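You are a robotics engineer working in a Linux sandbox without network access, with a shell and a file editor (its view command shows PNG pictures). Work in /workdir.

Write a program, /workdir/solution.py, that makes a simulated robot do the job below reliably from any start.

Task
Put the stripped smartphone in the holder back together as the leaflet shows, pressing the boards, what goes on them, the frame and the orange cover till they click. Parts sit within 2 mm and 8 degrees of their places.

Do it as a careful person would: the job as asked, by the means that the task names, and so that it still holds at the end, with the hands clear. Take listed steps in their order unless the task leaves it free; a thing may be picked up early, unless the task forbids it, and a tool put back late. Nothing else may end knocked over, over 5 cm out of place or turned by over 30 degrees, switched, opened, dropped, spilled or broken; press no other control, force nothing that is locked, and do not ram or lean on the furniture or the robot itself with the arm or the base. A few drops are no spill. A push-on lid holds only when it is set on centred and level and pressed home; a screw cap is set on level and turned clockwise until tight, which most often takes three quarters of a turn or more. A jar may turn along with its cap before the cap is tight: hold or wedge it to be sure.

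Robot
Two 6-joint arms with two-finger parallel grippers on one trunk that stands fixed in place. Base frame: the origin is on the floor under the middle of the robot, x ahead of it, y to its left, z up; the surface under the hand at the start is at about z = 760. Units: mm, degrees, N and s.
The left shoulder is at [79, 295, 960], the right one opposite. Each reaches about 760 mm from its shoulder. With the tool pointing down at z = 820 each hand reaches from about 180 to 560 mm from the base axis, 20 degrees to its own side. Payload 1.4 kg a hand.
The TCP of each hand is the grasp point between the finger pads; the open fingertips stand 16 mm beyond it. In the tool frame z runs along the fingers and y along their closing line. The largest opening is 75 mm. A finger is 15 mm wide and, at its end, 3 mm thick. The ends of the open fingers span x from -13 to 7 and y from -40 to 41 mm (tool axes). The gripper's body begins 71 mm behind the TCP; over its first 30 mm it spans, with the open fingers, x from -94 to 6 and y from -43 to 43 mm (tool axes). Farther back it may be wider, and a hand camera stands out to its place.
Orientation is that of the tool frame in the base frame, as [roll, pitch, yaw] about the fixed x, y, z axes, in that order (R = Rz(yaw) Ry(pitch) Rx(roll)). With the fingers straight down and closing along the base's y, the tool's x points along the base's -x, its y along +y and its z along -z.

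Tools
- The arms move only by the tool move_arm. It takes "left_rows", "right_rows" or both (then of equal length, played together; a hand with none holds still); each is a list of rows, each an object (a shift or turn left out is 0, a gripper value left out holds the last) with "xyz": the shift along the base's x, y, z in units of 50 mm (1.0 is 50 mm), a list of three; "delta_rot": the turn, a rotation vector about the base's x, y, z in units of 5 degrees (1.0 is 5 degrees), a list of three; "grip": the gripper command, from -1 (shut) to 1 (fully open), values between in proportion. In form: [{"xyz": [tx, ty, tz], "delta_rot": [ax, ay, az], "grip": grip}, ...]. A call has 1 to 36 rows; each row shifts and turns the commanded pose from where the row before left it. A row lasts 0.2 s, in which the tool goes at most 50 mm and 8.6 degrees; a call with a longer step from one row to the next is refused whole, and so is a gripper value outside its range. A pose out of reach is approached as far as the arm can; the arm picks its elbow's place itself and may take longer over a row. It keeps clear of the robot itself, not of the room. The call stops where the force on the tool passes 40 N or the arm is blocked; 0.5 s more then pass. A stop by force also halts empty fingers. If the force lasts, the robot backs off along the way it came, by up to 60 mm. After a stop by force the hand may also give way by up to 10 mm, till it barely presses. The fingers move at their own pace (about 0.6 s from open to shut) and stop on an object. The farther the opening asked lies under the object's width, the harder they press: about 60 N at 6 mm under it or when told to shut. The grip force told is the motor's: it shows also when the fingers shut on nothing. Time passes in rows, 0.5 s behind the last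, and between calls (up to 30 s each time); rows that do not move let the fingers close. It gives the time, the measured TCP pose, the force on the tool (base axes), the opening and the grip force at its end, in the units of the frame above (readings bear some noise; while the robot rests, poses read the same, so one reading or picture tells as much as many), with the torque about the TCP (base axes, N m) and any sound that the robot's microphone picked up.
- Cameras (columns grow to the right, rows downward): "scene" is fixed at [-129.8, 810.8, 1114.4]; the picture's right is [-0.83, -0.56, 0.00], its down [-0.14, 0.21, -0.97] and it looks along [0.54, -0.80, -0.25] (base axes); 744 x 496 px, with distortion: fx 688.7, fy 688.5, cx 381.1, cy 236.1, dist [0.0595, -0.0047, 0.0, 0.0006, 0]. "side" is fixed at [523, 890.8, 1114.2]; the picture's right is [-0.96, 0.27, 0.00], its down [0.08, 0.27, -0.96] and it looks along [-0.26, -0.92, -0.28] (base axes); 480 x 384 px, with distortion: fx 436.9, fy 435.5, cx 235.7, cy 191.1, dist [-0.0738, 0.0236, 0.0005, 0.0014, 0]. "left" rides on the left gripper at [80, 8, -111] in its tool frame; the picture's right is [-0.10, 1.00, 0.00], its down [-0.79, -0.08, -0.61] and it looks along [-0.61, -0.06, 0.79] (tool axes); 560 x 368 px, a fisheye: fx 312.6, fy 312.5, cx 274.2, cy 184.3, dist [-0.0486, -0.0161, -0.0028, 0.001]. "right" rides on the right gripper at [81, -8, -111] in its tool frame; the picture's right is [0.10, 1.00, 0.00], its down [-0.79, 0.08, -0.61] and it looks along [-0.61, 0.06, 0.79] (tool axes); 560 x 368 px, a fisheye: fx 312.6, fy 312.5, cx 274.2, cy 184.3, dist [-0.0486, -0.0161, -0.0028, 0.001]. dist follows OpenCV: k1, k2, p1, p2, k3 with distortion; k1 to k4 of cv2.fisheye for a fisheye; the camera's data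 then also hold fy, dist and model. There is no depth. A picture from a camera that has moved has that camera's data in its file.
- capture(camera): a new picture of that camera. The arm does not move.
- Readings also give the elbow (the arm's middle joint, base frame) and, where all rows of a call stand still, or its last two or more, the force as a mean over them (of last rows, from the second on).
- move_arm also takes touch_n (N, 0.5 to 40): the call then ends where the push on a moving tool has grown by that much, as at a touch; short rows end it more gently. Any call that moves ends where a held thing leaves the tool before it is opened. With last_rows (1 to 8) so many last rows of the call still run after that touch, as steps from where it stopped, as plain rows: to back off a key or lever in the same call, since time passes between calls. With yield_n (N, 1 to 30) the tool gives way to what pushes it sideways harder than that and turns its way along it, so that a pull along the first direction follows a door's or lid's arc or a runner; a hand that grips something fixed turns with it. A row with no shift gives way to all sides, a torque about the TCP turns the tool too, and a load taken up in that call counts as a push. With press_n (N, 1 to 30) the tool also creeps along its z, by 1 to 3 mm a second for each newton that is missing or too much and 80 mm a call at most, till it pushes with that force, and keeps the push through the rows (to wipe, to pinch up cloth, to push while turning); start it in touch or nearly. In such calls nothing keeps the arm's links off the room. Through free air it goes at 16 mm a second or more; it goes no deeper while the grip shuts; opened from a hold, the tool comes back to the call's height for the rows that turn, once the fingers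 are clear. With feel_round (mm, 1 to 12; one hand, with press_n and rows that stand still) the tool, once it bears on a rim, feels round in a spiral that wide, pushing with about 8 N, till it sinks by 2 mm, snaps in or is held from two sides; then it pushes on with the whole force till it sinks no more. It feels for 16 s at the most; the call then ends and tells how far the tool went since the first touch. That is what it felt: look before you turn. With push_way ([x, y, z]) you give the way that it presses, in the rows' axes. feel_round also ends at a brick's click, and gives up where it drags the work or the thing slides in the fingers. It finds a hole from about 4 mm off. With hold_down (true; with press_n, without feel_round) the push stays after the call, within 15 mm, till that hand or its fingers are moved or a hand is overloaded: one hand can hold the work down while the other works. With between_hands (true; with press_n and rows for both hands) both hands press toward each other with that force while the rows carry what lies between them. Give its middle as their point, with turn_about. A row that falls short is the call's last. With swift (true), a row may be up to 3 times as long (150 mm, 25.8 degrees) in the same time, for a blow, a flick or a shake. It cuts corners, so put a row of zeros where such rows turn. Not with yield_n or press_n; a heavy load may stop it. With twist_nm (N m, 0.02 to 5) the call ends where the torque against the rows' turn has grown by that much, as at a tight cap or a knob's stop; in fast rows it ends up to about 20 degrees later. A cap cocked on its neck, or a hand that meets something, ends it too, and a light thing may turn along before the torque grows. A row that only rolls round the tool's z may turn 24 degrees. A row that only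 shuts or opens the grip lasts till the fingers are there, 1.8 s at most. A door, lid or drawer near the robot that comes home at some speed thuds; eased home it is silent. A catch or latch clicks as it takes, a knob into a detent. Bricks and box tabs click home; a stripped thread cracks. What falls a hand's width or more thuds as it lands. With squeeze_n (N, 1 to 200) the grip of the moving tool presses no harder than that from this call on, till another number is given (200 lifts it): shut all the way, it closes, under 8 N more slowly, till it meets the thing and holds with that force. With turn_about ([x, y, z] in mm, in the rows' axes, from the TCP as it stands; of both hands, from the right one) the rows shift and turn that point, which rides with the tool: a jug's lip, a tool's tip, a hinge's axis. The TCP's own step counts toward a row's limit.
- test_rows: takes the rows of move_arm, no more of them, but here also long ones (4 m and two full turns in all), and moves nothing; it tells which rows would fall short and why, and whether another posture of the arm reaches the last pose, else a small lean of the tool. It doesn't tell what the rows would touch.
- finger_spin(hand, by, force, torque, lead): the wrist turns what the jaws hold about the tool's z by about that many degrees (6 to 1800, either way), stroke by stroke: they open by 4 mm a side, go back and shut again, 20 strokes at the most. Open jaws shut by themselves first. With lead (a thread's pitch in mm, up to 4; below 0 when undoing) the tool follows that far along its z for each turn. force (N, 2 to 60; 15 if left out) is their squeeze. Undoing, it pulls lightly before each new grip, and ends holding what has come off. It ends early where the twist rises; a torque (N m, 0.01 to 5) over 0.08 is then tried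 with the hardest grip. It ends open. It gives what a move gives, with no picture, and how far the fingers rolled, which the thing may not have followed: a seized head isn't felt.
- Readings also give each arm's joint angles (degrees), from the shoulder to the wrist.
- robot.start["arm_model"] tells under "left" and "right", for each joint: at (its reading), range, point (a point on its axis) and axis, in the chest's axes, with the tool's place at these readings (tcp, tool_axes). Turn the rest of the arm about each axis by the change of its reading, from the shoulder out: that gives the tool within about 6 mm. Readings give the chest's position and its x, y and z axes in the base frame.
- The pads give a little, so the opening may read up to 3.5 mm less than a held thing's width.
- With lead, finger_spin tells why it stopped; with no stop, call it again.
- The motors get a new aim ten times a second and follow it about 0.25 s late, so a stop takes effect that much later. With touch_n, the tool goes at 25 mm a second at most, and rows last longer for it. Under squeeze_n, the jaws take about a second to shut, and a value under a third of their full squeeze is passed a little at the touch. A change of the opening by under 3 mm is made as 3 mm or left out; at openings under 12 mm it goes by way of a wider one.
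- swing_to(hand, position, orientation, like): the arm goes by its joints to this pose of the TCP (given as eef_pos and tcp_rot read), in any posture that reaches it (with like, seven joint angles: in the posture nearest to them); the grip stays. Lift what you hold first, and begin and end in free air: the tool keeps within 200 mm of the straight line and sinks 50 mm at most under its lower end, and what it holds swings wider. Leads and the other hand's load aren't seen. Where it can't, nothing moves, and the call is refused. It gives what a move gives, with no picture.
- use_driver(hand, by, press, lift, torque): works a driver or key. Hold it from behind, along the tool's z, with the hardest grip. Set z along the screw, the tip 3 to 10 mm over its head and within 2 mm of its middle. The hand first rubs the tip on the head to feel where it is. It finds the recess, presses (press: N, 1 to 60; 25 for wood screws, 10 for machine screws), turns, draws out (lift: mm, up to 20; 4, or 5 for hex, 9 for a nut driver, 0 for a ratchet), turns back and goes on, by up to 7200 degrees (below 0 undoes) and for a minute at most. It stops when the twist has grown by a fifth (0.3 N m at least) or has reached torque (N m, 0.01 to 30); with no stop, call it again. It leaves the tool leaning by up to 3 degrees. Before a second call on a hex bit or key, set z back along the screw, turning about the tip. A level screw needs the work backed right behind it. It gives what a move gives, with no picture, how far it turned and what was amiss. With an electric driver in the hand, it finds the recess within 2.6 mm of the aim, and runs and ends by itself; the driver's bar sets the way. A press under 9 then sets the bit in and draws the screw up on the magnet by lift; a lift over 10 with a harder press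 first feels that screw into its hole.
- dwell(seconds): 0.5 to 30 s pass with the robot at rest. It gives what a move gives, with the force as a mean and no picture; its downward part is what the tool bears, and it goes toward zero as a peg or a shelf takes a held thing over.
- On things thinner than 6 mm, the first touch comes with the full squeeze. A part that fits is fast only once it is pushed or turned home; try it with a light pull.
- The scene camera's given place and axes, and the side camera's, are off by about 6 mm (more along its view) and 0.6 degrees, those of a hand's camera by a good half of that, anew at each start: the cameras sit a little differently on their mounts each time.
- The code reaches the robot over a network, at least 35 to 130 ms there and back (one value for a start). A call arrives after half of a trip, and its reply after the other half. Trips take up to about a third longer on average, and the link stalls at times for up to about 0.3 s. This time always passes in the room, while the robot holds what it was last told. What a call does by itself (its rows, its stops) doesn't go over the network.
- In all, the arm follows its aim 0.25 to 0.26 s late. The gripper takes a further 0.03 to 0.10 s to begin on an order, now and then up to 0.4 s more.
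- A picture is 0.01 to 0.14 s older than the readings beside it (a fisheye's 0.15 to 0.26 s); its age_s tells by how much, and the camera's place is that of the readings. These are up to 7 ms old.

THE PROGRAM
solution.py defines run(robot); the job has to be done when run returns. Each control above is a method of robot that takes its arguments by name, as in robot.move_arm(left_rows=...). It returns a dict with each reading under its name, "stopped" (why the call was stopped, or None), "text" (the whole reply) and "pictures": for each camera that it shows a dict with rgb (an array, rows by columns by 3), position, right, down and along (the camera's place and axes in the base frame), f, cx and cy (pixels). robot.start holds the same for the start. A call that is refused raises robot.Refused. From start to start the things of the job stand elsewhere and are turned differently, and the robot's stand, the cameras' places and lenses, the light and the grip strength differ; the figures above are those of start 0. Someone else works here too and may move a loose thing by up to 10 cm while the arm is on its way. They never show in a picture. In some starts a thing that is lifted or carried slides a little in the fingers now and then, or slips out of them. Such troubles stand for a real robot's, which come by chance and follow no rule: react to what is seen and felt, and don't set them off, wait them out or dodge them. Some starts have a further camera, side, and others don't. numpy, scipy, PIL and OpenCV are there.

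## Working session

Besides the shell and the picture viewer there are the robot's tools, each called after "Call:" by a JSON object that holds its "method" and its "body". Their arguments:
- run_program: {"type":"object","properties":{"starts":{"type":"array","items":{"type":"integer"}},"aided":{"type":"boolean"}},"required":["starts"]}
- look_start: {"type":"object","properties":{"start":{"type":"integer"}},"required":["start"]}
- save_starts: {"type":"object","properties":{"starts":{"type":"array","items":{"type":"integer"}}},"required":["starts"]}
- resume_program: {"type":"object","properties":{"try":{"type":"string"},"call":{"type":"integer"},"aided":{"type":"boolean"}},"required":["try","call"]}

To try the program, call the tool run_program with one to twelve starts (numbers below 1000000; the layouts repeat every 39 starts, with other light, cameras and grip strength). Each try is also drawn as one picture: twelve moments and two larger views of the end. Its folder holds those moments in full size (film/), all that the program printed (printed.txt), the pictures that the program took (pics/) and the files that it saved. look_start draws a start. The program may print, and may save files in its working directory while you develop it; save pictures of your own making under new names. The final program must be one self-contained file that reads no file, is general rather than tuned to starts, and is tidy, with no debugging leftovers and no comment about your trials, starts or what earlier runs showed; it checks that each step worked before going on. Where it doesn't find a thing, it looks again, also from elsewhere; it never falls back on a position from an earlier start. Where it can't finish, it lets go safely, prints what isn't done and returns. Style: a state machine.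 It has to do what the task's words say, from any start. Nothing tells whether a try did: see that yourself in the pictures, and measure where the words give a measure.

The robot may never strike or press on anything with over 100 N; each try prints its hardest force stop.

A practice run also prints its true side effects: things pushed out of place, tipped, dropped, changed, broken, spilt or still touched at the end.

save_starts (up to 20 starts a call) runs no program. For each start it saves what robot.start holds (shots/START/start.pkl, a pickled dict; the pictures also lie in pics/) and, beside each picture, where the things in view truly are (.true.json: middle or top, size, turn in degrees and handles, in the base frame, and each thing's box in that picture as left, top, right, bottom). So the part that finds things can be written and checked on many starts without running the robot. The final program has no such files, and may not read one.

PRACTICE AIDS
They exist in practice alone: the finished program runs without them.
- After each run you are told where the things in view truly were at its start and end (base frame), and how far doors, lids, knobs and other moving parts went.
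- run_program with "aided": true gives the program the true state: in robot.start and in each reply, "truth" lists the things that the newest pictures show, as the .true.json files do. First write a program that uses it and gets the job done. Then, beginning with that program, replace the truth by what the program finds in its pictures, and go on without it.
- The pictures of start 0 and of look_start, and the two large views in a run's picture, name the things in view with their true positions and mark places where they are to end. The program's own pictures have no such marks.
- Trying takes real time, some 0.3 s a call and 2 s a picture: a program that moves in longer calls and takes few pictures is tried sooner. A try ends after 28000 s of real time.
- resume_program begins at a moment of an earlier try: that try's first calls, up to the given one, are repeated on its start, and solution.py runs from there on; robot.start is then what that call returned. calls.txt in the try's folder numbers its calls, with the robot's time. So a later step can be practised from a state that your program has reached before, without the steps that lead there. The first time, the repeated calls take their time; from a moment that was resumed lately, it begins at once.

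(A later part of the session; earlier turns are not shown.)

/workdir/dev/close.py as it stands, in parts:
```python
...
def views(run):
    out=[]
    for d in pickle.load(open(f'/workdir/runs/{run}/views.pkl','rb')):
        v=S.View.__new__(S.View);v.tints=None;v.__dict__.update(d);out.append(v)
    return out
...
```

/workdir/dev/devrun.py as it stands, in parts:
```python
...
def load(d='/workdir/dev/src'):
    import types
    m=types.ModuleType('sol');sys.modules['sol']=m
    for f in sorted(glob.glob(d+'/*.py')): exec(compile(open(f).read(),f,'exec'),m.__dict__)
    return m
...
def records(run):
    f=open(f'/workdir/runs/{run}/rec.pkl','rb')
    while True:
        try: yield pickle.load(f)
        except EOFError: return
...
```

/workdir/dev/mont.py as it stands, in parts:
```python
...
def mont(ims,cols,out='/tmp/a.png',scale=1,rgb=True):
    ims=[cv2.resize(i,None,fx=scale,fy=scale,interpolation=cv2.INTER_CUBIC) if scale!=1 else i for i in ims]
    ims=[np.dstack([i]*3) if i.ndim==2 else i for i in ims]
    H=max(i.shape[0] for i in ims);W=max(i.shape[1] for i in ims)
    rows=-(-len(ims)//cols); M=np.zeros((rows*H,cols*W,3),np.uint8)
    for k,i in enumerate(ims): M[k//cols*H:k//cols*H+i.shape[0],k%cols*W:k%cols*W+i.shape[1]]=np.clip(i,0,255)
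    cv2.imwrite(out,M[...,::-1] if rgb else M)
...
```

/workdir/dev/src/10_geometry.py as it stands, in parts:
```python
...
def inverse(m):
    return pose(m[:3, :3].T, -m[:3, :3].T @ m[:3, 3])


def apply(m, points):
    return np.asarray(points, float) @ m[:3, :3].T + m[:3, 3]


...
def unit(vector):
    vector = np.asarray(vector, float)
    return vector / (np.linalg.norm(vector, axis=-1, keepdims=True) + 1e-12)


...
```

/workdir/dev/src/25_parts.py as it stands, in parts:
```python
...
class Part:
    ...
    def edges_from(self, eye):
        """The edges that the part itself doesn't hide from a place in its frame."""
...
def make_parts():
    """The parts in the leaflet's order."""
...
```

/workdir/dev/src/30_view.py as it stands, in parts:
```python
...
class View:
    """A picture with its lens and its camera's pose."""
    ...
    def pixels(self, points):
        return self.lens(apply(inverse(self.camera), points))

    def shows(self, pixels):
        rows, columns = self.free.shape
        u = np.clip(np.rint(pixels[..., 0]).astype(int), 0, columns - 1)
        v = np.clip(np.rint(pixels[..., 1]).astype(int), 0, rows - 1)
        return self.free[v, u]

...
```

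```bash
cd /workdir; for s in 4 10 8; do echo == $s; cat runs/020_start$s/log.txt; done
```

```text
== 4
mount 669.5611380439198 0.8695599195375581 [-4.73  0.79  0.41  0.   -0.01  0.  ]
mount 674.5593023892446 0.8760510420639541 [-0.59 -0.89 -1.77 -0.   -0.    0.  ]
logic board left bearing 90 lean 0 t 42.8 ways [array([1., 1.]), array([ 1., -1.]), array([-1.,  1.]), array([-1., -1.])]
  seen z 7.416869722411745
  at grasp True 4 [ 0.38 -0.94 -0.38  0.44  0.    0.09]
  shut 48.9 [ 0.19 -0.26 -0.49  0.27 -0.01  0.09]
  held 0.65 [ 0.03  0.17 -0.02  0.24  0.37  0.14] vs plan [ 0.03  0.55 -0.39  0.24  0.37  0.14]
  q [ 21.63  30.7  103.17  45.03  90.3  112.03] t 61.9
  way [1. 1.] 4 hover [-1.62 -2.56  4.36] landed [-2.7  -1.98  0.49] [-0.9 -0.4  1.1]
     drag 0 [-0.15 -1.71  0.82] [ 1.09 -0.02  0.86] [1.65 0.15 0.91] [2.11 0.07 0.98] [-2.5  0.7  1.3]
     drag 1 [0.66 0.13 0.29] [0.61 0.93 0.14] [0.68 1.97 0.06] [ 0.15  2.39 -0.05] [-0.8 -3.1  1.5]
     seen [ 0.67 -0.37  1.58 -1.71  0.57  0.39] [ 0.54 -0.21  0.81]
     level [ 0.88 -2.1   0.67] [ 0.63 -0.47  1.16 -0.93  0.51  0.57] [ 1.7 -1.2  4. ] None
     6N [-0.78 -2.13  0.84] None
  way [ 1. -1.] 5 hover [-2.45  1.75  4.19] landed [-3.08  2.1   0.5 ] [0.6 0.4 3.6]
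     drag 1 [-2.48 -2.04  1.38] [-2.82 -2.72  1.47] [-1.8  1.5  0.8]
     drag 0 [ 1.32 -0.93  1.6 ] [ 1.82 -0.43  1.42] [2.69 0.32 1.55] [-2.8  0.2 -0.3]
     seen [ 0.82 -0.84  2.06  1.84  0.4   0.05] [ 0.83 -0.81  1.33]
     level [-0.58 -2.28  0.48] [ 0.66 -1.08  1.1   0.18  0.14 -0.08] [ 0.7 -0.1  3.5] None
     6N [-0.08  0.56  0.62] None
  way [-1.  1.] 1 hover [ 2.01 -2.38  4.74] landed [ 2.45 -2.84  0.4 ] [-0.8 -0.3  1. ]
     drag 0 [-1.37 -1.53  0.4 ] [-2.9  -1.79  0.18] [-0.6  1.5  2.1]
     drag 1 [-1.28 -0.38  0.09] [-1.4   1.05  0.17] [-1.83  1.6   0.08] [-2.06  1.94  0.14] [ 0.3 -2.2  1.7]
     seen [-0.56 -0.26  1.41 -1.35 -0.43 -0.06] [-0.54 -0.24  0.81]
     level [-0.91 -1.85  0.72] [-0.58 -0.12  1.16 -0.89  0.46  0.13] [ 1.1 -1.   5.2] None
     6N [ 0.5  -1.33  1.14] None
  press 9 [0.  0.2 7.8] None [ 0.43 -1.16  0.63]
  press 13 [-2.6  1.1 11.5] None [-0.19 -0.92 -0.37]
  press 17 [-0.2  0.9 14.7] snap [-0.1  -0.25 -1.67]
  final 1.85 0.63 [ 0.26 -0.24  0.04  0.6  -0.05  0.04] t 135.7
sim reader left bearing 0 lean 0 t 135.7 ways [array([1., 1.]), array([ 1., -1.]), array([-1.,  1.]), array([-1., -1.])]
  seen z 7.131434968920714
  at grasp True 1 [-0.2  -0.76 -0.43  0.35 -0.3   0.08]
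  shut 13.9 [-0.09 -0.84 -0.32  0.23 -0.36  0.07]
  held 0.78 [ 0.02  0.01 -0.05  0.06  2.5   0.17] vs plan [-0.27  0.01 -0.48  0.06  2.5   0.17]
  q [25.59 44.91 78.73 54.97 90.48 26.06] t 151.6
  way [1. 1.] 3 hover [-1.8  -2.16  4.85] landed [-0.77 -1.91  0.19] [-0.1 -0.6  3.5]
     drag 0 [ 0.28 -1.68  0.61] [ 1.73 -0.58  0.33] [ 2.26 -0.47  0.34] [ 2.52 -0.55  0.37] [-3.1  1.6  1.4]
     drag 1 [ 1.23 -0.36  0.45] [1.1  0.8  0.37] [0.65 2.18 0.41] [0.75 2.8  0.43] [-0.5 -2.7  2.2]
     seen [-0.1  -0.08  1.97 -4.    4.87 -0.15] [-0.13 -0.14  0.89]
     level [ 0.82 -1.58  0.68] [ 0.33 -0.03  1.52 -0.71  0.37  0.35] [ 0.9 -0.1  5.3] None
     6N [-1.04 -2.45  1.69] None
  way [ 1. -1.] 3 hover [-1.93  2.36  3.99] landed [-2.41  2.59  0.47] [-0.1  0.9  0.9]
     drag 1 [-2.3  -0.26  0.61] [-2.17 -4.06  0.97] [0.1 1.1 0.9]
     drag 0 [ 0.61 -1.89  0.68] [ 2.44 -0.67  0.73] [ 2.79 -0.66  0.34] [-0.1  0.2  2.5]
     seen [ 0.42 -0.61  1.96  4.23  4.5   0.2 ] [ 0.4  -0.55  0.89]
     level [ 0.1  -2.34  1.49] [ 0.52 -1.13  1.6   0.4  -0.47 -0.35] [ 2.2 -0.6  5.8] None
     6N [-0.23  0.39  1.22] None
  way [-1.  1.] 0 hover [ 2.81 -1.68  4.94] landed [ 1.42 -1.84  2.56] [-1.7  0.4  3.7]
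     drag 0 [ 1.09 -1.9   2.56] [ 0.17 -2.49  2.67] [-1.49 -2.54  2.6 ] [-4.16 -2.16  1.26] [ 2.2 -0.4  2.3]
     drag 1 [-0.52 -0.36  1.03] [-0.4   0.5   0.75] [-1.05  1.36  0.29] [-1.28  2.17  0.52] [-0.5 -2.5  2.4]
     seen [-0.04 -0.1   2.25 -4.05 -4.95  0.04] [ 0.   -0.15  1.16]
     level [-2.4  -2.08  1.35] [-0.69  0.05  1.81 -0.86  0.23  0.37] [-3.1  0.7  3.9] None
     6N [ 1.46 -1.35  1.7 ] None
  press 9 [-0.4  0.1  8.8] None [ 1.34 -0.52  0.8 ]
  press 13 [ 0.3 -0.4 12.7] None [ 1.34 -1.08  0.  ]
  press 17 [-1.6  0.  15.1] snap [ 1.44 -0.38 -1.4 ]
  final 2.33 0.8 [-0.05 -0.75  0.46  0.34 -1.33  0.7 ] t 228.3
shield can left bearing 0 lean 0 t 228.3 ways [array([1., 1.]), array([ 1., -1.]), array([-1.,  1.]), array([-1., -1.])]
  seen z 4.732660939582258
  at grasp True 2 [-0.18 -0.1   0.37  0.   -0.02  0.27]
  shut 13.3 [-0.37 -0.3   0.37 -0.02 -0.04  0.07]
  held 0.81 [ 0.71  0.    0.03  0.36  1.69 -0.87] vs plan [ 0.52  0.    0.4   0.36  1.69 -0.87]
  q [26.36 40.27 86.24 51.59 90.55 27.16] t 248.9
  way [1. 1.] 3 hover [-2.26 -2.22  3.11] landed [-1.04 -3.62  0.31] [-3.9  1.9  2.1]
     drag 0 [-0.39 -3.41  0.53] [ 1.28 -2.94  0.14] [12.08 -4.99  0.75] [-1.1  0.2  2.1]
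     drag 1 [ 9.6  -2.71  0.75] [9.12 1.19 0.35] [ 7.98  2.22 -0.24] [ 7.54  2.76 -0.23] [ 0.2 -2.9  2.4]
     seen [ 8.5  -0.1   0.74 -4.72  2.12  0.15] [ 8.46 -0.12 -0.12]
     level [ 9.02 -3.4   0.23] [ 8.54 -0.13  0.54 -1.27  0.7   0.28] [ 5.  -1.4  5.2] None
     6N [ 7.58 -0.76  0.25] None
  way [ 1. -1.] 2 hover [-2.23  2.2   4.03] landed [-0.29  1.8   0.47] [-2.6  1.   1.2]
     drag 1 [ 0.53 -1.31  0.72] [ 2.92 -7.12  0.44] [0.5 0.4 0.8]
     drag 0 [ 6.61 -5.65 -0.  ] [-0.2 -1.   0.7]
     seen [ 5.11 -6.65  0.62  3.42  2.41 -0.22] [ 5.07 -6.66 -0.11]
     level [ 6.07 -6.94  0.05] [ 5.34 -6.73  0.51  0.93 -0.17  0.01] [ 0.1 -0.4  4.1] None
     6N [ 4.11 -5.43  0.04] None
  way [-1.  1.] 1 hover [ 2.35 -2.07  5.02] landed [ 3.09 -2.78  0.55] [0.  0.4 0.9]
     drag 0 [ 2.41 -2.59  0.78] [-1.93 -2.14  0.64] [-3.17 -2.58  0.68] [ 3.  -0.4  2.4]
     drag 1 [-0.5  -0.41  0.64] [-1.04  1.46 -0.19] [-0.85  2.   -0.37] [-1.05  2.51 -0.55] [ 1.2 -3.7  1. ]
     seen [-0.16 -0.02  1.27 -4.67 -3.95  0.09] [-0.13 -0.08  0.18]
     level [-1.7  -0.98  0.16] [-0.45 -0.06  0.38 -0.8  -0.14 -0.08] [-1.1  0.4  1.5] None
     6N [ 1.05 -1.58  0.07] None
  press 9 [-2.9  1.   6.5] None [ 0.66 -1.98 -0.44]
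  press 13 [-0.3  0.4 10.8] None [ 0.99 -1.98 -1.14]
  press 17 [-1.5  0.3 15.2] None [ 0.9  -1.39 -1.64]
  press 22 [ 0.9  0.  20.7] None [ 0.51 -1.82 -2.45]
  press 28 [-0.8  0.9 25.3] None [ 0.7  -1.39 -3.34]
  final -0.23 0.25 [  3.44   4.37  -0.56  -0.01  -0.15 -15.37] t 325.8
wide camera left bearing 0 lean 0 t 325.8 ways [array([1., 1.]), array([ 1., -1.]), array([-1.,  1.]), array([-1., -1.])]
  seen z 0.00295256157857387
  touch 4.52 1.56 [-3.3 -7.8 35.1] [-27.5   18.62 132.69  31.19  91.01 107.07]
trouble the left hand met something
== 10
mount 660.959842170749 0.8583894054165571 [-0.16  1.23  2.28  0.   -0.01 -0.  ]
mount 656.3421811829095 0.8523924430946876 [ 1.82 -0.94 -0.7  -0.   -0.    0.  ]
vibration motor right bearing -90 lean 0 t 45.2 ways [array([ 1., -1.]), array([-1., -1.]), array([1., 1.])]
  seen z -0.012457230330433076
  touch 0.06 -0.69 [-1.1 -2.7  6.6] [  62.87   51.58   75.28   54.48   89.31 -110.35]
  at grasp True 2 [ 0.41 -0.1   0.33 -0.05 -0.02 -0.09]
  shut 8.6 [-0.22  0.92  0.26 -0.31 -0.04  0.  ]
  held 0.8 [ 0.15 -0.12  0.03 -0.54 -0.04 -0.  ] vs plan [ 0.15 -0.53  0.36 -0.54 -0.04 -0.  ]
  q [ 24.57  50.46  68.97  62.48  89.84 113.  ] t 79.8
  way [ 1. -1.] 1 hover [-2.27  2.66  4.38] landed [-3.03  0.8   0.16] [-2.7 -0.6  1.2]
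     drag 0 [4.4  1.97 0.08] [-4.3 -0.3  0.5]
     drag 1 [ 1.97 -0.81 -0.05] [ 3.25 -3.25 -0.3 ] [1.3 0.7 0.9]
     seen [ 2.52 -0.73  1.2   6.83  6.41 -0.23] [ 2.44 -0.68  0.07]
     level [ 4.08 -1.9  -0.2 ] [ 4.02 -3.35  0.7   0.53 -0.15 -0.78] [-3.2 -1.8  2.7] None
     6N [ 1.91 -2.13  0.85] None
  way [-1. -1.] 3 hover [2.41 2.53 5.17] landed [-0.08  0.04 -0.47] [-1.3 -0.6  2.9]
     drag 1 [ 0.43 -0.99 -0.66] [ 0.84 -2.15 -0.75] [ 1.25 -3.08 -1.24] [-1.   0.8  1.5]
     drag 0 [ 0.2  -1.39 -0.66] [-1.25 -0.69 -0.98] [-3.8   0.23 -1.13] [-0.2 -0.2  2.6]
     seen [-0.8  -0.93  1.2   7.07 -7.   -0.06] [-0.73 -0.85 -0.01]
     level [-1.07 -3.4   0.1 ] [-1.02 -1.14  0.55  0.5  -0.61 -0.19] [-2.8 -1.2  2.6] None
     6N [0.06 0.33 0.4 ] None
  way [1. 1.] 9 hover [-2.25 -1.99  3.39] landed [-2.07 -2.72  0.34] [1.3 0.6 1.2]
     drag 0 [ 4.21 -0.73 -0.25] [-4.2 -0.9 -0.2]
     drag 1 [ 5.69  2.88 -0.08] [3.8 1.3 1.5]
     seen [ 5.94  2.44  0.78 -6.67  5.7  -0.25] [ 5.91  2.35 -0.28]
     level [5.81 2.35 1.19] [ 4.06  3.35  0.73  0.73 -2.22 -0.  ] [3.8 0.6 1.4] None
     6N [-1.4  -0.78  0.29] None
  final 0.67 0.31 [ 2.46 -4.04  0.11  2.04  1.64  3.21] t 157.6
logic board left bearing -90 lean 10 t 163.8 ways [array([-1.,  1.]), array([1., 1.]), array([-1., -1.]), array([ 1., -1.])]
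  seen z 7.487990005099721
  at grasp True 9 [-0.4   0.05 -0.53  0.11 -0.08 -0.  ]
  shut 49.0 [-0.41  0.24 -0.63  0.09 -0.09  0.03]
  held 0.68 [ 0.03  0.48 -0.11 -1.02 -0.26  0.47] vs plan [ 0.03  0.8  -0.7  -1.02 -0.26  0.47]
  q [ 36.36  56.05  56.1   61.14  82.4  -50.59] t 190.2
  way [-1.  1.] 1 hover [ 1.68 -1.84  2.85] landed [ 2.54 -2.9   1.81] [-3.4  3.2 -0.7]
     drag 0 [-1.15 -1.31  2.1 ] [-2.12 -0.86  1.43] [-3.31 -0.7   1.33] [-0.7  2.  -1.1]
     drag 1 [-0.9  -0.12  0.46] [-0.67  2.12  1.41] [-0.42  4.01  1.19] [-0.3 -1.3 -1.8]
     seen [-0.35  0.14  1.75 -1.05 -0.88 -0.1 ] [-0.31  0.18  1.04]
     level [-1.52 -2.03  0.69] [-0.49  0.09  1.48 -0.37  0.08 -0.  ] [-1.9  0.7  1.5] None
     6N [ 0.   -2.4   1.09] None
  way [1. 1.] 3 hover [-2.17 -2.04  4.21] landed [-2.78 -2.48  1.  ] [-4.3  2.   0. ]
     drag 1 [-2.31 -1.66  1.45] [-4.4   2.29  0.97] [-4.91  3.22  0.55] [-3.8  0.   0.8]
     drag 0 [1.53 0.77 1.1 ] [2.41 0.94 1.5 ] [2.58 1.2  0.92] [-3.6  0.3  1.5]
     seen [ 0.97 -0.19  1.62 -1.46  0.71 -0.22] [ 1.03 -0.3   0.86]
     level [-0.33  0.13  0.21] [ 0.62 -0.02  1.21 -1.01  0.58  0.39] [-3.9  1.3  3.6] None
     6N [-1.48 -2.71  0.98] None
  way [-1. -1.] 2 hover [1.97 2.14 4.62] landed [3.06 2.04 0.43] [ 3.1 -1.3  3.3]
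     drag 0 [-0.41  3.43  0.67] [-2.03  3.79 -0.17] [-2.52  3.68 -0.06] [ 4.8 -2.1  2.4]
     drag 1 [-0.77  2.48 -0.  ] [-0.84 -2.03  0.6 ] [-0.99 -2.53  1.03] [-3.7  5.8  0.1]
     seen [-0.14 -1.1   2.03  1.29 -0.98  0.24] [-0.06 -1.2   1.21]
     level [-0.43 -0.4   0.54] [-0.21 -0.92  1.17  0.7  -0.51  0.04] [-0.2  0.6  3.2] None
     6N [1.31 1.67 0.51] None
  press 9 [-2.8  1.6  7.4] None [ 1.28  1.97 -0.11]
  press 13 [-1.5  0.5 11.4] None [ 1.05  1.88 -0.9 ]
  press 17 [ 1.7 -1.3 17. ] snap [ 0.58  1.88 -2.89]
  final 1.87 0.67 [-0.13 -1.    0.2  -2.4   0.45 -0.25] t 266.7
shield can left bearing 0 lean 10 t 266.7 ways [array([1., 1.]), array([-1.,  1.]), array([-1., -1.]), array([ 1., -1.])]
  seen z 5.673738339585751
  at grasp True 1 [-0.34  0.97 -0.39 -0.2   0.05 -0.08]
  shut 13.0 [-0.53  0.47 -0.36 -0.14  0.   -0.27]
  held 0.95 [ 0.73  0.04  0.06 -1.47 -1.9   3.09] vs plan [ 0.48  0.04 -0.38 -1.47 -1.9   3.09]
  q [35.61 55.06 58.4  58.34 96.56 38.61] t 284.9
  way [1. 1.] 2 hover [-2.41 -1.88  3.88] landed [-2.72 -2.08 -0.03] [ 6.1 -3.8  1.6]
     drag 0 [-0.9  -1.81 -0.16] [11.1  -4.46  2.91] [ 1.5 -0.9  0.4]
     drag 1 [ 3.34  3.87 -0.26] [-2.  -0.3  0.5]
     seen [ 3.13  3.02  0.9  -4.28  3.48  0.29] [ 3.06  3.02 -0.08]
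     level [ 4.49  4.99 -1.54] [ 5.12  5.77 -0.99 -0.07  0.12  0.48] [-3.1  0.4  1.7] None
     6N [ 3.48  3.78 -1.  ] None
  way [-1.  1.] 2 hover [ 1.55 -1.78  3.15] landed [ 0.82 -1.7   1.47] [-0.4  0.9  0.3]
     drag 1 [0.56 2.12 0.97] [-2.24  8.36  1.02] [ 2.9 -3.3  0.8]
     drag 0 [-5.7   6.98  0.64] [-2.7  3.1  0.1]
     seen [-5.37  6.88  1.82 -2.69 -3.   -0.01] [-5.35  6.87  1.1 ]
     level [-6.    7.61  1.05] [-5.74  7.08  1.14 -0.54  0.1  -0.03] [ 4.1 -3.1  1.7] None
     6N [-6.    5.71  0.22] None
  way [-1. -1.] 2 hover [2.48 2.38 3.38] landed [ 0.22  3.43 -0.2 ] [-4.5  4.   0.3]
     drag 0 [-1.49  2.91  0.14] [-3.45  3.34 -0.04] [0.3 1.2 2.3]
     drag 1 [-2.56  2.8   0.05] [-3.14 -1.85 -0.1 ] [ -2.22 -15.18   0.99] [-1.   0.6  0.6]
     seen [ -1.59 -14.71   1.91   1.8   -4.18  -0.54] [ -1.63 -14.63   1.14]
     level [ -3.79 -11.99  -2.55] [ -3.72 -14.91  -1.7    0.68  -0.34  -0.45] [-5.7  4.5  1.3] None
     6N [ -1.43 -12.83  -1.87] None
  press 9 [-3.   0.1  6.8] None [ -1.4  -12.65  -2.49]
  press 13 [ 2.  -4.3 12.3] None [ -1.75 -12.57  -3.28]
  press 17 [ 2.2 -4.7 15.7] None [ -2.08 -12.33  -4.17]
  press 22 [-0.6 -3.  19.3] None [ -2.63 -12.36  -5.  ]
  press 28 [-2.3 -1.3 23.6] None [ -3.08 -11.9   -6.6 ]
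  final 2.72 0.66 [-3.3  -5.79  0.36  1.28 -0.26  4.62] t 356.6
main camera left bearing -90 lean 0 t 356.6 ways [array([-1., -1.]), array([-1.,  1.])]
  seen z -0.00307839741374884
  touch 1.48 1.13 [-1.3  0.9  9.6] [ 31.38  18.21 133.84  28.93  91.29 103.98]
  at grasp True 3 [ 0.08 -0.52 -0.06  0.38  0.08 -0.59]
  shut 11.2 [ 0.47 -0.34 -0.06  0.39  0.08 -0.6 ]
  held 0.85 [-0.09  0.23 -0.02  0.51  0.11  0.33] vs plan [-0.09  0.12 -0.08  0.51  0.11  0.33]
  q [ 39.    58.77  52.38  68.59  91.18 -48.05] t 389.2
  way [-1. -1.] 2 hover [2.   2.37 3.68] landed [ 1.29  2.76 -0.6 ] [-4.7  4.6  0.4]
     drag 0 [-1.28  2.98 -0.52] [-2.61  2.29  0.17] [-0.5  0.6 -0.4]
     drag 1 [-0.66 -1.95 -0.75] [-0.96 -3.12 -0.53] [ 3.8 -0.8  1.9]
     seen [ 0.28 -1.21  0.86  5.12 -5.65 -0.22] [ 0.31 -1.14 -0.26]
     level [-0.89 -1.33 -0.25] [-0.52 -1.77  0.41  0.02 -0.41 -0.14] [-0.6  0.9  2.7] None
     6N [1.45 0.7  0.22] None
  way [-1.  1.] 1 hover [ 2.35 -1.62  3.  ] landed [ 1.37 -1.04 -0.19] [-1.7  1.6  0.6]
     drag 1 [ 1.69 -0.06 -0.49] [ 2.    1.13 -0.49] [ 1.67  2.08 -0.39] [ 1.13  2.94 -0.49] [-2.5 -1.7  1.1]
     drag 0 [ 0.86 -0.34 -0.3 ] [-1.15 -0.83 -0.31] [-2.62 -1.01 -0.51] [0.7 0.4 1.5]
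     seen [-0.19 -1.29  1.07 -5.6  -5.28  0.17] [-0.16 -1.36 -0.05]
     level [0.02 0.8  0.15] [-0.66 -0.62  0.58 -0.94 -0.4  -0.06] [-2.7  1.1  2.4] None
     6N [ 0.87 -2.63  0.25] None
  way [-1. -1.] 1 hover [1.55 2.88 4.59] landed [ 2.32  3.12 -1.05] [-4.6  4.6  1. ]
     drag 0 [-0.61  2.5  -0.54] [-5.57  4.06  0.14] [-2.1  2.2  0.2]
     drag 1 [-3.96  0.54 -0.17] [-4.17 -0.33 -0.04] [-4.27 -0.87 -0.12] [-4.24 -1.19 -0.2 ] [1.9 2.1 3. ]
     seen [-3.85  0.95  1.17  5.63 -4.55 -0.21] [-3.83  1.02  0.11]
     level [-4.03  2.18 -0.22] [-3.88  0.95  0.41  1.15 -0.81 -0.18] [ 3.  -0.4  4.3] None
     6N [-2.17  2.98  0.14] None
  press 9 [-0.9 -0.4  8.5] None [-2.69  2.96 -0.44]
  press 13 [ 1.1 -1.7 12.7] None [-2.73  2.73 -1.23]
  press 17 [ 0.4 -1.2 17.2] None [-3.05  2.93 -1.93]
  press 22 [-0.2 -0.5 20.4] None [-3.4   2.9  -3.57]
  press 28 [-1.3  0.  25.9] None [-4.33  3.02 -5.36]
  final 2.11 0.99 [-2.92  0.73  0.09 -1.83  0.41 -1.06] t 466.5
== 8
mount 641.2816095113966 0.8107226416073282 [ 2.13 -0.59 -3.63 -0.   -0.   -0.  ]
mount 566.8948651420393 0.8969855461108217 [ 3.57  1.57  3.41  0.   -0.   -0.  ]
selfie camera left bearing -90 lean 30 t 44.0 ways [array([-1.,  1.]), array([-1., -1.]), array([1., 1.])]
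  seen z 0.013970229870570353
  touch 0.28 -0.72 [-0.1 -1.3  5.2] [51.42 60.57 59.75 29.85 88.17 -1.65]
  at grasp True 5 [-0.43  0.5  -0.31 -0.01 -0.1  -0.18]
  shut 8.0 [-0.7  -0.2  -0.61  0.01 -0.15 -0.16]
  held 0.64 [-0.19  0.28 -0.02 -0.42  0.35  0.39] vs plan [-0.19  0.54 -0.51 -0.42  0.35  0.39]
  q [ 11.33  55.09  61.46  56.38  58.66 -79.99] t 79.1
  way [-1.  1.] 3 hover [ 2.43 -1.94  3.51] landed [-0.01 -1.68 -0.05] [-1.2 -0.5  1.9]
     drag 0 [-1.38 -2.57 -0.84] [-2.12 -3.08 -1.45] [-2.69 -3.41 -1.45] [ 2.9 -0.2  1.8]
     drag 1 [-0.89 -1.41 -0.96] [-1.02 -0.54 -1.12] [-0.62  0.08 -1.5 ] [-0.61  0.94 -1.88] [ 2.2 -3.2  1.6]
     seen [-0.59 -1.51  0.64 -8.24 -7.67 -0.02] [-0.51 -1.6  -0.62]
     level [-2.55 -2.31 -0.54] [-0.49 -1.62 -0.25 -0.19 -1.43 -0.79] [-2.2 -1.7  0.1] None
     6N [ 1.06 -3.58 -0.38] None
  way [-1. -1.] 3 hover [2.53 2.52 4.52] landed [ 0.77  2.39 -0.45] [-3.6  0.5  2.9]
     drag 1 [ 1.66 -1.81 -0.35] [ 1.06 -3.17 -0.07] [-1.6  1.8  0.5]
     drag 0 [-1.11 -2.38 -0.6 ] [-1.54 -2.38 -0.89] [-2.96 -2.15 -1.57] [-0.1  0.7  0.9]
     seen [-0.79 -2.2   0.13  7.37 -7.53 -0.24] [-0.73 -2.11 -1.04]
     level [-0.88 -2.83 -0.9 ] [-0.99 -2.67 -0.51 -0.28 -0.58  0.53] [-3.4  0.7  2.1] None
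     6N [ 1.11  0.61 -1.27] None
  way [1. 1.] 1 hover [-2.41 -2.13  4.44] landed [-3.98 -1.38 -0.16] [ 7.2 -1.   2.9]
     drag 0 [ 1.43 -1.81 -0.51] [ 1.79 -1.39 -0.71] [ 2.24 -1.28 -0.51] [ 2.63 -0.99 -0.7 ] [3.7 0.2 1.7]
     drag 1 [ 1.2  -0.4  -1.78] [ 1.27  0.45 -0.65] [ 1.38  1.52 -0.83] [ 1.57  2.05 -1.82] [ 1.  -3.4  0.5]
     seen [ 1.05  6.1   0.29 -8.01  7.39  0.11] [ 0.96  6.03 -0.93]
     level [ 0.93  5.24 -0.8 ] [ 1.   -1.47 -0.38 -1.58 -2.15  0.25] [1.4 0.1 2.4] None
     6N [-2.48 -3.37 -0.96] None
  final 1.13 0.73 [-0.46  0.2   0.11  0.22 -0.79  1.04] t 156.7
earpiece left bearing 90 lean 0 t 156.7 ways [array([-1.,  1.]), array([-1., -1.])]
  seen z 0.00217787857647409
  touch 1.12 0.38 [0.9 0.4 5.9] [31.94 52.85 73.39 53.23 87.36 31.08]
  at grasp True 1 [ 0.64  0.75  0.47 -0.23  0.19  0.49]
  shut 12.9 [ 0.84  0.56  0.37 -0.22  0.2   0.5 ]
  held 0.71 [ 0.26 -0.   -0.02  0.05  0.2  -0.36] vs plan [ 0.26  0.7   0.45  0.05  0.2  -0.36]
  q [11.27 64.36 42.2  72.73 87.65 97.49] t 184.0
  way [-1.  1.] 3 hover [ 2.46 -1.5   3.09] landed [ 0.53 -0.43 -0.07] [-3.6  0.   0.8]
     drag 0 [-0.23 -2.59 -0.07] [-2.56 -2.51  0.26] [ 2.9 -0.1  1.3]
     drag 1 [-1.37  0.93 -0.68] [-1.07  2.38 -0.76] [-1.06  2.98 -0.75] [-0.8 -2.2  1.3]
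     seen [-0.78  0.98  1.25 -7.57 -3.95  0.34] [-0.77  0.87  0.31]
     level [-3.24 -0.54 -0.42] [-0.76  0.92  0.48 -0.67 -0.86 -0.28] [-0.1 -1.1  1.4] None
     6N [ 1.03 -1.02  0.28] None
  way [-1. -1.] 3 hover [1.5  1.59 3.4 ] landed [0.88 1.84 0.52] [ 1.9 -1.   2.1]
     drag 1 [ 1.35 -0.75  0.97] [ 1.84 -4.4   2.8 ] [-1.9  0.9  0.1]
     drag 0 [-1.13 -3.17  1.16] [-4.95 -3.14  1.41] [-2.2  0.4  0.8]
     seen [-3.48 -2.76  2.81  7.37 -3.76 -0.66] [-3.49 -2.62  1.91]
     level [-3.82 -4.85  1.25] [-3.76 -5.36  1.72  0.16 -0.6  -0.26] [-0.5  0.7  2.4] None
     6N [-2.07 -2.04  1.26] None
  way [-1.  1.] 1 hover [ 1.84 -2.03  5.12] landed [-0.11 -1.56  0.06] [ 0.2 -0.7  2.1]
     drag 0 [-1.94 -2.26  0.17] [-2.39 -2.64  0.07] [-3.77 -2.62 -0.3 ] [-1.4 -0.9  1.1]
     drag 1 [-1.21 -0.41  0.09] [-1.29  2.27 -0.66] [-1.04  2.99 -0.65] [ 3.1 -2.8  1.2]
     seen [-0.79  0.93  1.4  -7.63 -4.41  0.17] [-0.77  0.85  0.4 ]
     level [-2.87  0.37 -0.22] [-0.78  0.95  0.53 -0.43 -1.11 -0.21] [-0.2 -0.9  1.1] None
     6N [-0.43 -1.45  0.08] None
  final 1.9 0.62 [-0.61  0.4   0.04 -1.11 -0.2   0.99] t 255.0
charging board right bearing 0 lean 38 t 260.0 ways [array([-1., -1.]), array([-1.,  1.]), array([ 1., -1.]), array([1., 1.])]
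  seen z 6.184858778163034
  at grasp True 4 [-0.78  0.48 -0.03  0.05  0.13  0.08]
  shut 6.1 [-1.35  0.3  -0.05  0.11 -0.04  0.15]
  held 0.65 [ 0.52  0.61  0.    0.52  2.2  -1.6 ] vs plan [-0.04  0.61 -0.5   0.52  2.2  -1.6 ]
  q [ 38.87  59.68  55.11  31.35 113.01  29.11] t 279.6
  way [-1. -1.] 3 hover [1.95 1.63 4.23] landed [-0.23  0.65 -0.4 ] [-2.8 -2.5  1.6]
     drag 0 [-0.81  1.83 -0.04] [-1.44  2.41 -0.4 ] [-2.21  2.74 -0.64] [-3.04  3.46 -1.22] [3. 0. 4.]
     drag 1 [-0.38 -0.25 -0.56] [-0.88 -2.6  -0.63] [2.8 3.5 3. ]
     seen [-1.9  -0.21  0.83  2.05 -1.48  0.07] [-1.88 -0.22  0.05]
     level [-3.81  1.42 -1.06] [-2.03  0.36  0.08  0.38 -0.2   0.1 ] [-2.8 -2.8  3.5] None
     6N [-2.05  1.53 -0.52] None
  way [-1.  1.] 1 hover [ 1.89 -1.75  4.55] landed [-0.89 -4.82 -1.16] [0.8 0.4 3.1]
     drag 1 [-0.83  0.53  0.16] [-1.68  8.64  1.68] [ 0.7 -1.3  0.7]
     drag 0 [-3.24  7.21  0.42] [-0.2  0.1  1.4]
     seen [-2.65  7.49  1.68 -1.42 -1.82  1.04] [-2.84  7.22  0.94]
     level [-4.46  7.34  0.66] [-4.17  7.47  1.78 -0.92 -0.38  0.06] [-0.1  0.2  4.2] None
     6N [-3.22  4.98  0.84] None
  way [ 1. -1.] 2 hover [-2.04  2.3   4.2 ] landed [-5.36  0.08 -1.03] [-0.6  0.8  1.7]
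     drag 0 [-0.82  0.35  1.12] [4.4  0.52 3.9 ] [-1.2 -0.2 -1.1]
     drag 1 [ 1.87 -2.48  0.89] [  3.02 -10.42   0.64] [0.4 1.4 1.1]
     seen [ 3.46 -8.88  1.53  1.29  1.55 -1.08] [ 3.24 -9.14  0.88]
     level [ 3.05 -8.51  0.4 ] [ 3.38 -9.32  0.84  0.49  0.46 -0.12] [1.3 1.9 4.5] None
     6N [ 0.65 -5.04 -0.15] None
  press 9 [-0.2 -0.6  8.9] None [ 0.09 -5.06 -1.34]
  press 13 [ 1.2  0.1 12.4] None [-1.61 -5.06 -3.23]
  press 17 [-0.1  0.1 15. ] None [-2.46 -5.68 -5.42]
trouble the right hand met something
```

```bash
cd /workdir; ls runs/020_start4/pics | tail -12; cat dev/mont.py; cat > /tmp/a.py <<'E'
import sys; sys.path.insert(0,'/workdir/dev')
import devrun,numpy as np
np.set_printoptions(precision=2,suppress=True,linewidth=200)
for i,(n,kw,r) in enumerate(devrun.records('020_start4')):
    if 238<=i<=262 and n=='move_arm':
        rows=kw['left_rows']
        print(i,r['t'],rows[0].get('grip'),np.sum([x['xyz'] for x in rows],0)*50,'|',r['left_eef_pos'],r['left_force'],r['left_width'],r['left_grasp_force'],r['stopped'],r.get('heard'))
E
python3 /tmp/a.py; cat > /tmp/a.py <<'E'
import sys; sys.path.insert(0,'/workdir/dev')
import devrun,numpy as np
np.set_printoptions(precision=2,suppress=True,linewidth=200)
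for i,(n,kw,r) in enumerate(devrun.records('020_start1')):
    if 14<=i and n=='move_arm':
        rows=kw['right_rows']
        print(i,r['t'],len(rows),np.sum([x['xyz'] for x in rows],0)*50,'|',r['right_eef_pos'],r['right_tcp_rot'],r['right_joint angles'],r['stopped'],r['text'][:200])
E
python3 /tmp/a.py
```

```text
277_left.json
277_left.png
279_left.json
279_left.png
293_left.json
293_left.png
295_left.json
295_left.png
307_left.json
307_left.png
323_left.json
323_left.png
import sys,pickle,cv2,numpy as np
def mont(ims,cols,out='/tmp/a.png',scale=1,rgb=True):
    ims=[cv2.resize(i,None,fx=scale,fy=scale,interpolation=cv2.INTER_CUBIC) if scale!=1 else i for i in ims]
    ims=[np.dstack([i]*3) if i.ndim==2 else i for i in ims]
    H=max(i.shape[0] for i in ims);W=max(i.shape[1] for i in ims)
    rows=-(-len(ims)//cols); M=np.zeros((rows*H,cols*W,3),np.uint8)
    for k,i in enumerate(ims): M[k//cols*H:k//cols*H+i.shape[0],k%cols*W:k%cols*W+i.shape[1]]=np.clip(i,0,255)
    cv2.imwrite(out,M[...,::-1] if rgb else M)
if __name__=='__main__':
    d=pickle.load(open(sys.argv[1],'rb')); idx=eval(sys.argv[2]); 
    mont([d['pics'][i]['rgb'][::-1,::-1] for i in idx],int(sys.argv[3]),scale=float(sys.argv[4]))
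238 299.7 None [14.39  2.83  0.74] | [396.2, 112.3, 805.8] [0.3, -0.4, 1.1] 13.1 28.1 None None
239 301.1 None [-1.42  5.57 -0.92] | [395.7, 114.1, 804.9] [-1.0, -0.9, 1.2] 13.1 27.5 None None
240 302.4 None [-1.36  5.5  -0.81] | [395.9, 114.6, 804.7] [0.8, -3.6, 1.9] 13.1 27.5 None None
241 303.8 None [-1.44  5.52 -0.71] | [395.7, 115.1, 804.5] [1.2, -3.7, 1.0] 13.1 28.2 None None
243 305.9 None [ -1.74 -11.95  -3.11] | [395.3, 112.9, 803.6] [-1.1, 0.4, 1.5] 13.1 27.7 None None
245 307.4 None [13.58 -9.96 -3.2 ] | [396.7, 111.4, 803.3] [0.2, 0.7, 4.9] 13.1 27.1 None None
246 308.7 None [-2.07  2.29 -6.71] | [396.3, 111.0, 802.8] [-2.9, 1.0, 6.5] 13.1 27.2 None None
247 310.1 None [-2.54  2.92 -8.78] | [396.7, 110.9, 802.1] [-0.3, 0.4, 10.8] 13.1 27.5 None None
248 311.5 None [-2.34  2.61 -8.74] | [396.6, 111.5, 801.6] [-1.5, 0.3, 15.2] 13.1 26.9 None None
249 312.8 None [ -3.46   3.74 -10.69] | [396.2, 111.0, 800.8] [0.9, 0.0, 20.7] 13.1 27.4 None None
250 314.2 None [ -4.57   4.37 -12.63] | [396.4, 111.4, 799.9] [-0.8, 0.9, 25.3] 13.0 27.0 None None
251 315.8 None [ 17.07 -18.63  56.46] | [397.0, 111.2, 803.2] [-0.4, 0.7, 2.2] 13.0 26.8 None None
252 317.1 -0.5453333333333333 [0. 0. 0.] | [397.2, 111.4, 803.5] [-2.3, 1.0, 1.7] 13.5 0.0 None None
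253 318.5 None [ 0.96 -1.25  4.5 ] | [397.0, 110.6, 803.9] [2.0, -1.7, 1.2] 13.5 0.2 None None
254 319.8 None [-1.39  0.85 14.64] | [397.4, 111.8, 817.7] [1.6, -1.3, -0.8] 13.5 0.0 None None
255 325.8 0.44133333333333336 [0. 0. 0.] | [397.5, 111.0, 817.7] [1.2, -0.3, -1.2] 13.8 0.0 None None
257 332.7 -0.4666666666666667 [-67.18 296.72 -14.2 ] | [329.5, 404.8, 806.0] [-0.6, -1.3, -1.2] 13.7 0.0 None None
259 335.2 None [  6.1   -2.18 -16.51] | [333.7, 400.5, 796.2] [0.3, 2.0, 6.5] 13.7 0.1 None None
260 336.4 None [ 1.91  2.13 -6.71] | [334.1, 400.5, 795.7] [-1.6, 1.2, 12.6] 13.7 0.0 None None
261 337.5 None [ 1.51  2.13 -6.21] | [334.5, 400.3, 795.0] [-3.7, 2.2, 19.4] 13.7 0.0 None None
262 338.8 None [ 1.1   2.31 -5.51] | [335.0, 400.3, 794.2] [-6.3, 1.6, 25.2] 13.7 0.0 None NoneTraceback (most recent call last):
  File "/tmp/a.py", line 6, in <module>
    rows=kw['right_rows']
         ~~^^^^^^^^^^^^^^
KeyError: 'right_rows'
```

```bash
cd /workdir; cat > dev/zoom.py <<'E'
"""zoom.py RUN n1 n2 ... : crops round the fingertips of program pictures (by index in the pics folder order)"""
import sys,glob,cv2,numpy as np
from mont import mont
run=sys.argv[1];F=sorted(glob.glob(f'/workdir/runs/{run}/pics/*.png'));ims=[]
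for k in sys.argv[2:]:
    f=F[int(k)];im=cv2.imread(f)[::-1,::-1][60:290,130:430]
    im=cv2.resize(im,None,fx=2,fy=2,interpolation=cv2.INTER_CUBIC);cv2.putText(im,f.split('/')[-1][:-4],(5,20),0,.6,(0,255,255),2);ims.append(im)
mont(ims,3,rgb=False)
E
cd dev; python3 zoom.py 020_start4 -6 -5 -4 -3 -2 -1;  cat > /tmp/a.py <<'E'
import sys; sys.path.insert(0,'/workdir/dev')
import devrun,numpy as np
np.set_printoptions(precision=2,suppress=True,linewidth=200)
for i,(n,kw,r) in enumerate(devrun.records('020_start1')):
    if 14<=i and n=='move_arm' and 'right_rows' in kw:
        rows=kw['right_rows']
        print(i,r['t'],len(rows),np.sum([x['xyz'] for x in rows],0)*50,'|',r['right_eef_pos'],r['right_tcp_rot'],r['right_joint angles'],r['stopped'],r['left_eef_pos'])
E
python3 /tmp/a.py
```

```text
16 27.4 21 [ 152.09  425.75 -126.99] | [421.4, 88.7, 875.9] [178.8, 19.7, 179.9] [48.0, 60.3, 0.0, 37.0, 68.4, 103.7, 46.2] None [270.6, 339.9, 1000.4]
18 29.3 6 [  20.17 -110.2    -0.94] | [482.1, 1.4, 873.6] [173.8, 9.5, 179.7] [32.9, 64.9, 0.0, 28.8, 75.0, 90.0, 32.7] None [270.6, 339.9, 1000.4]
19 30.2 4 [-39.85 -25.86  -1.53] | [442.1, -23.8, 852.1] [179.5, -0.1, -179.9] [32.8, 62.9, 0.0, 38.1, 78.8, 89.6, 32.7] None [270.5, 339.8, 1000.4]
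20 31.0 3 [ 0.16 -0.65 19.97] | [438.4, -26.8, 857.3] [179.9, -0.6, -179.9] [32.8, 62.0, 0.0, 38.8, 79.7, 89.6, 32.7] None [270.5, 339.9, 1000.3]
```

View /tmp/a.png

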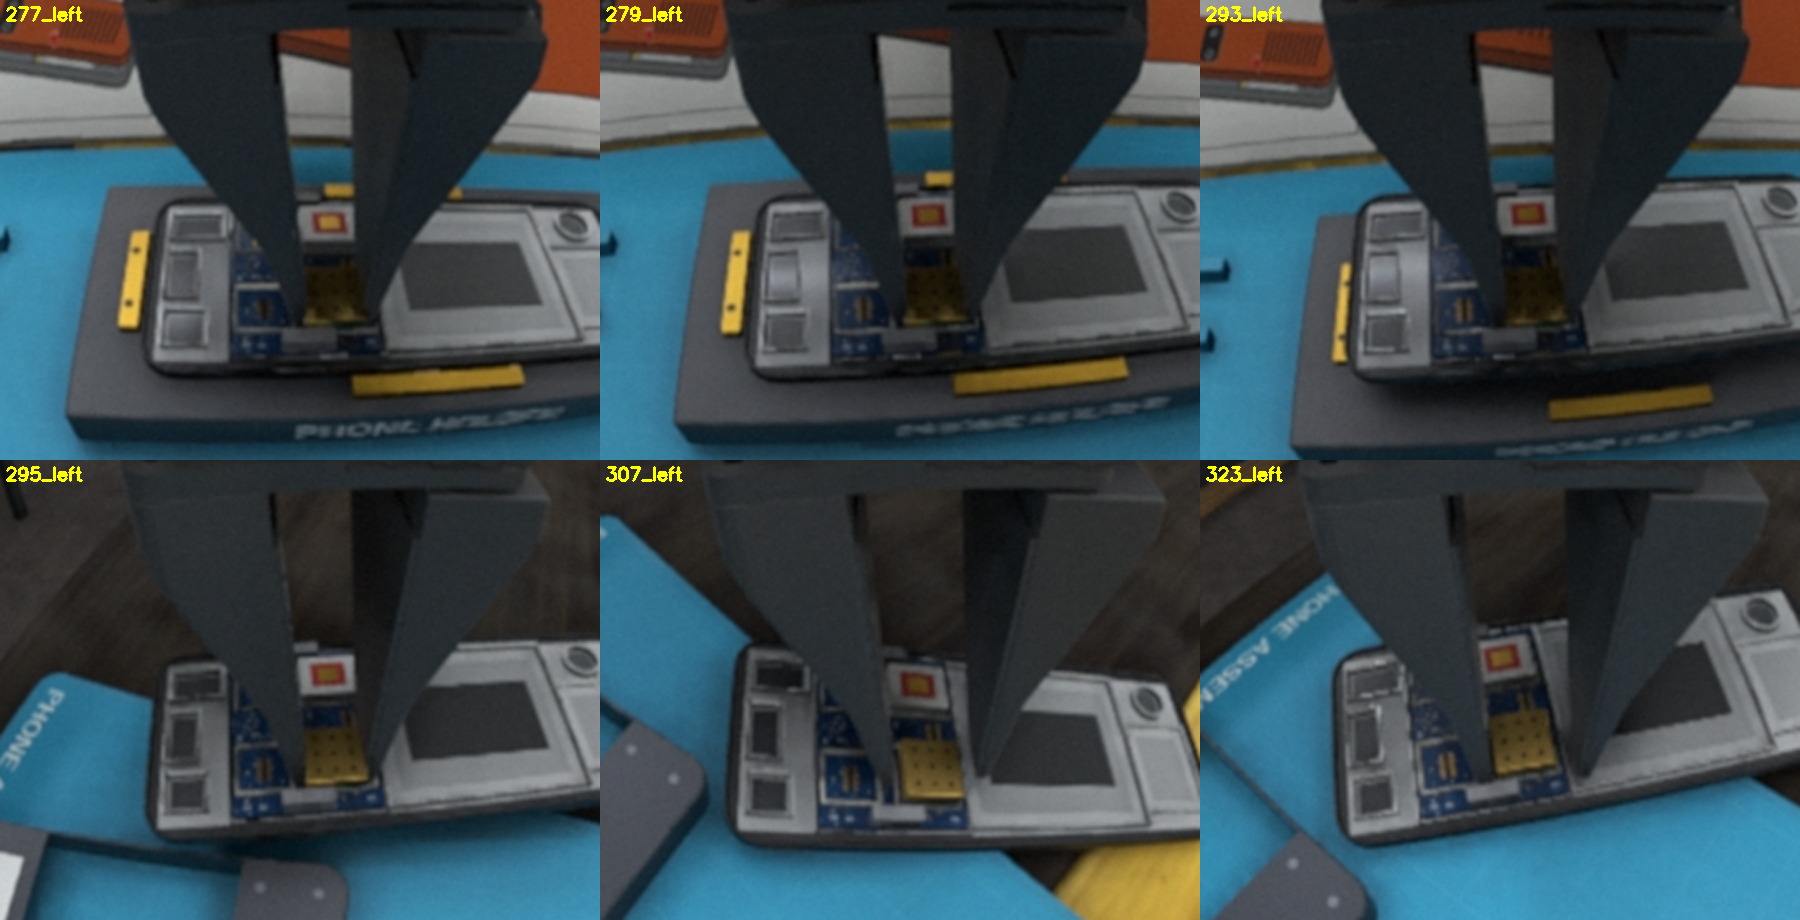

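```bash
cd /workdir
cat dev/close.py; cat > dev/over.py <<'E'
"""over.py RUN partprefix [max]: overlays of fitted part edges on the kept views"""
from pre import *
from mont import mont
def loadviews(run):
    out=[]
    for d in pickle.load(open(f'/workdir/runs/{run}/views.pkl','rb')):
        v=View.__new__(View);v.__dict__.update(d);out.append(v)
    return out
def draw(v,part,p,k=5,half=None,edges=None,plain=False):
    c=v.pixels(apply(p,part.middle));half=half or int(max(30,part.radius*2.6))
    M=np.array([[k,0,k*(half-c[0])],[0,k,k*(half-c[1])]],float)
    im=cv2.warpAffine(v.rgb,M,(2*half*k,2*half*k),flags=cv2.INTER_CUBIC);im=np.clip(im*1.3,0,255).astype(np.uint8)
    if not plain:
        E=part.edges_from(apply(inverse(p),v.camera[:3,3]));px=v.pixels(apply(p,E[:,:3]));ok=v.shows(px)
        sight=unit(apply(inverse(p),v.camera[:3,3])-E[:,:3]);ok&=((sight*E[:,12:15]).sum(1)>.03)|((sight*E[:,15:18]).sum(1)>.03)
        for u in px[ok]@M[:,:2].T+M[:,2]: cv2.circle(im,tuple(int(round(x)) for x in u),1,(0,255,0),-1)
    return im[::-1,::-1].copy()
if __name__=='__main__':
    ims=[]
    for run in sys.argv[1].split(','):
        part=[p for p in make_parts() if p.name.startswith(sys.argv[2])][0]
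        V=[v for v in loadviews(run) if v.tag[1]==part.name and hasattr(v,'part')]
        idx=eval(sys.argv[3]) if len(sys.argv)>3 else range(len(V))
        ims+=[draw(V[i],part,V[i].part,5 if part.radius<20 else 2) for i in idx]
    mont(ims,max(1,1800//ims[0].shape[1]))
E
cd dev; python3 over.py 020_start32,020_start8 earp "[0,1,2,3,4,6]"
```

```text
import devrun,pickle,numpy as np,cv2,sys
from truth import truth
from mont import mont
S=devrun.load()
def views(run):
    out=[]
    for d in pickle.load(open(f'/workdir/runs/{run}/views.pkl','rb')):
        v=S.View.__new__(S.View);v.tints=None;v.__dict__.update(d);out.append(v)
    return out
def rect(v,c,half,res):
    """virtual pinhole looking at c, half-size in mm"""
    o=v.camera[:3,3];d=S.unit(c-o);r=S.unit(np.cross(d,[0,0,1.]));dn=np.cross(d,r)
    u=np.arange(-half[0],half[0],res);w=np.arange(-half[1],half[1],res)
    P=c+u[None,:,None]*r+w[:,None,None]*dn
    return cv2.remap(v.rgb,v.pixels(P).astype(np.float32),None,cv2.INTER_CUBIC)
if __name__=='__main__':
    names=sys.argv[1].split(',');half=eval(sys.argv[2]);res=float(sys.argv[3]);ims=[]
    SS=eval(sys.argv[6]);VV={s:views(f'{sys.argv[5]}_start{s}') for s in SS}
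    for n in names:
        row=[]
        for s in SS:
            T=truth(s);k=[x for x in T if n in x][0]
            row+=[rect(v,T[k]['w'],half,res) for v in VV[s] if v.tag[1]==k]
        row+=[row[0]*0]*16
        ims+=row[:int(sys.argv[7])]
    mont(ims,int(sys.argv[4]))
```

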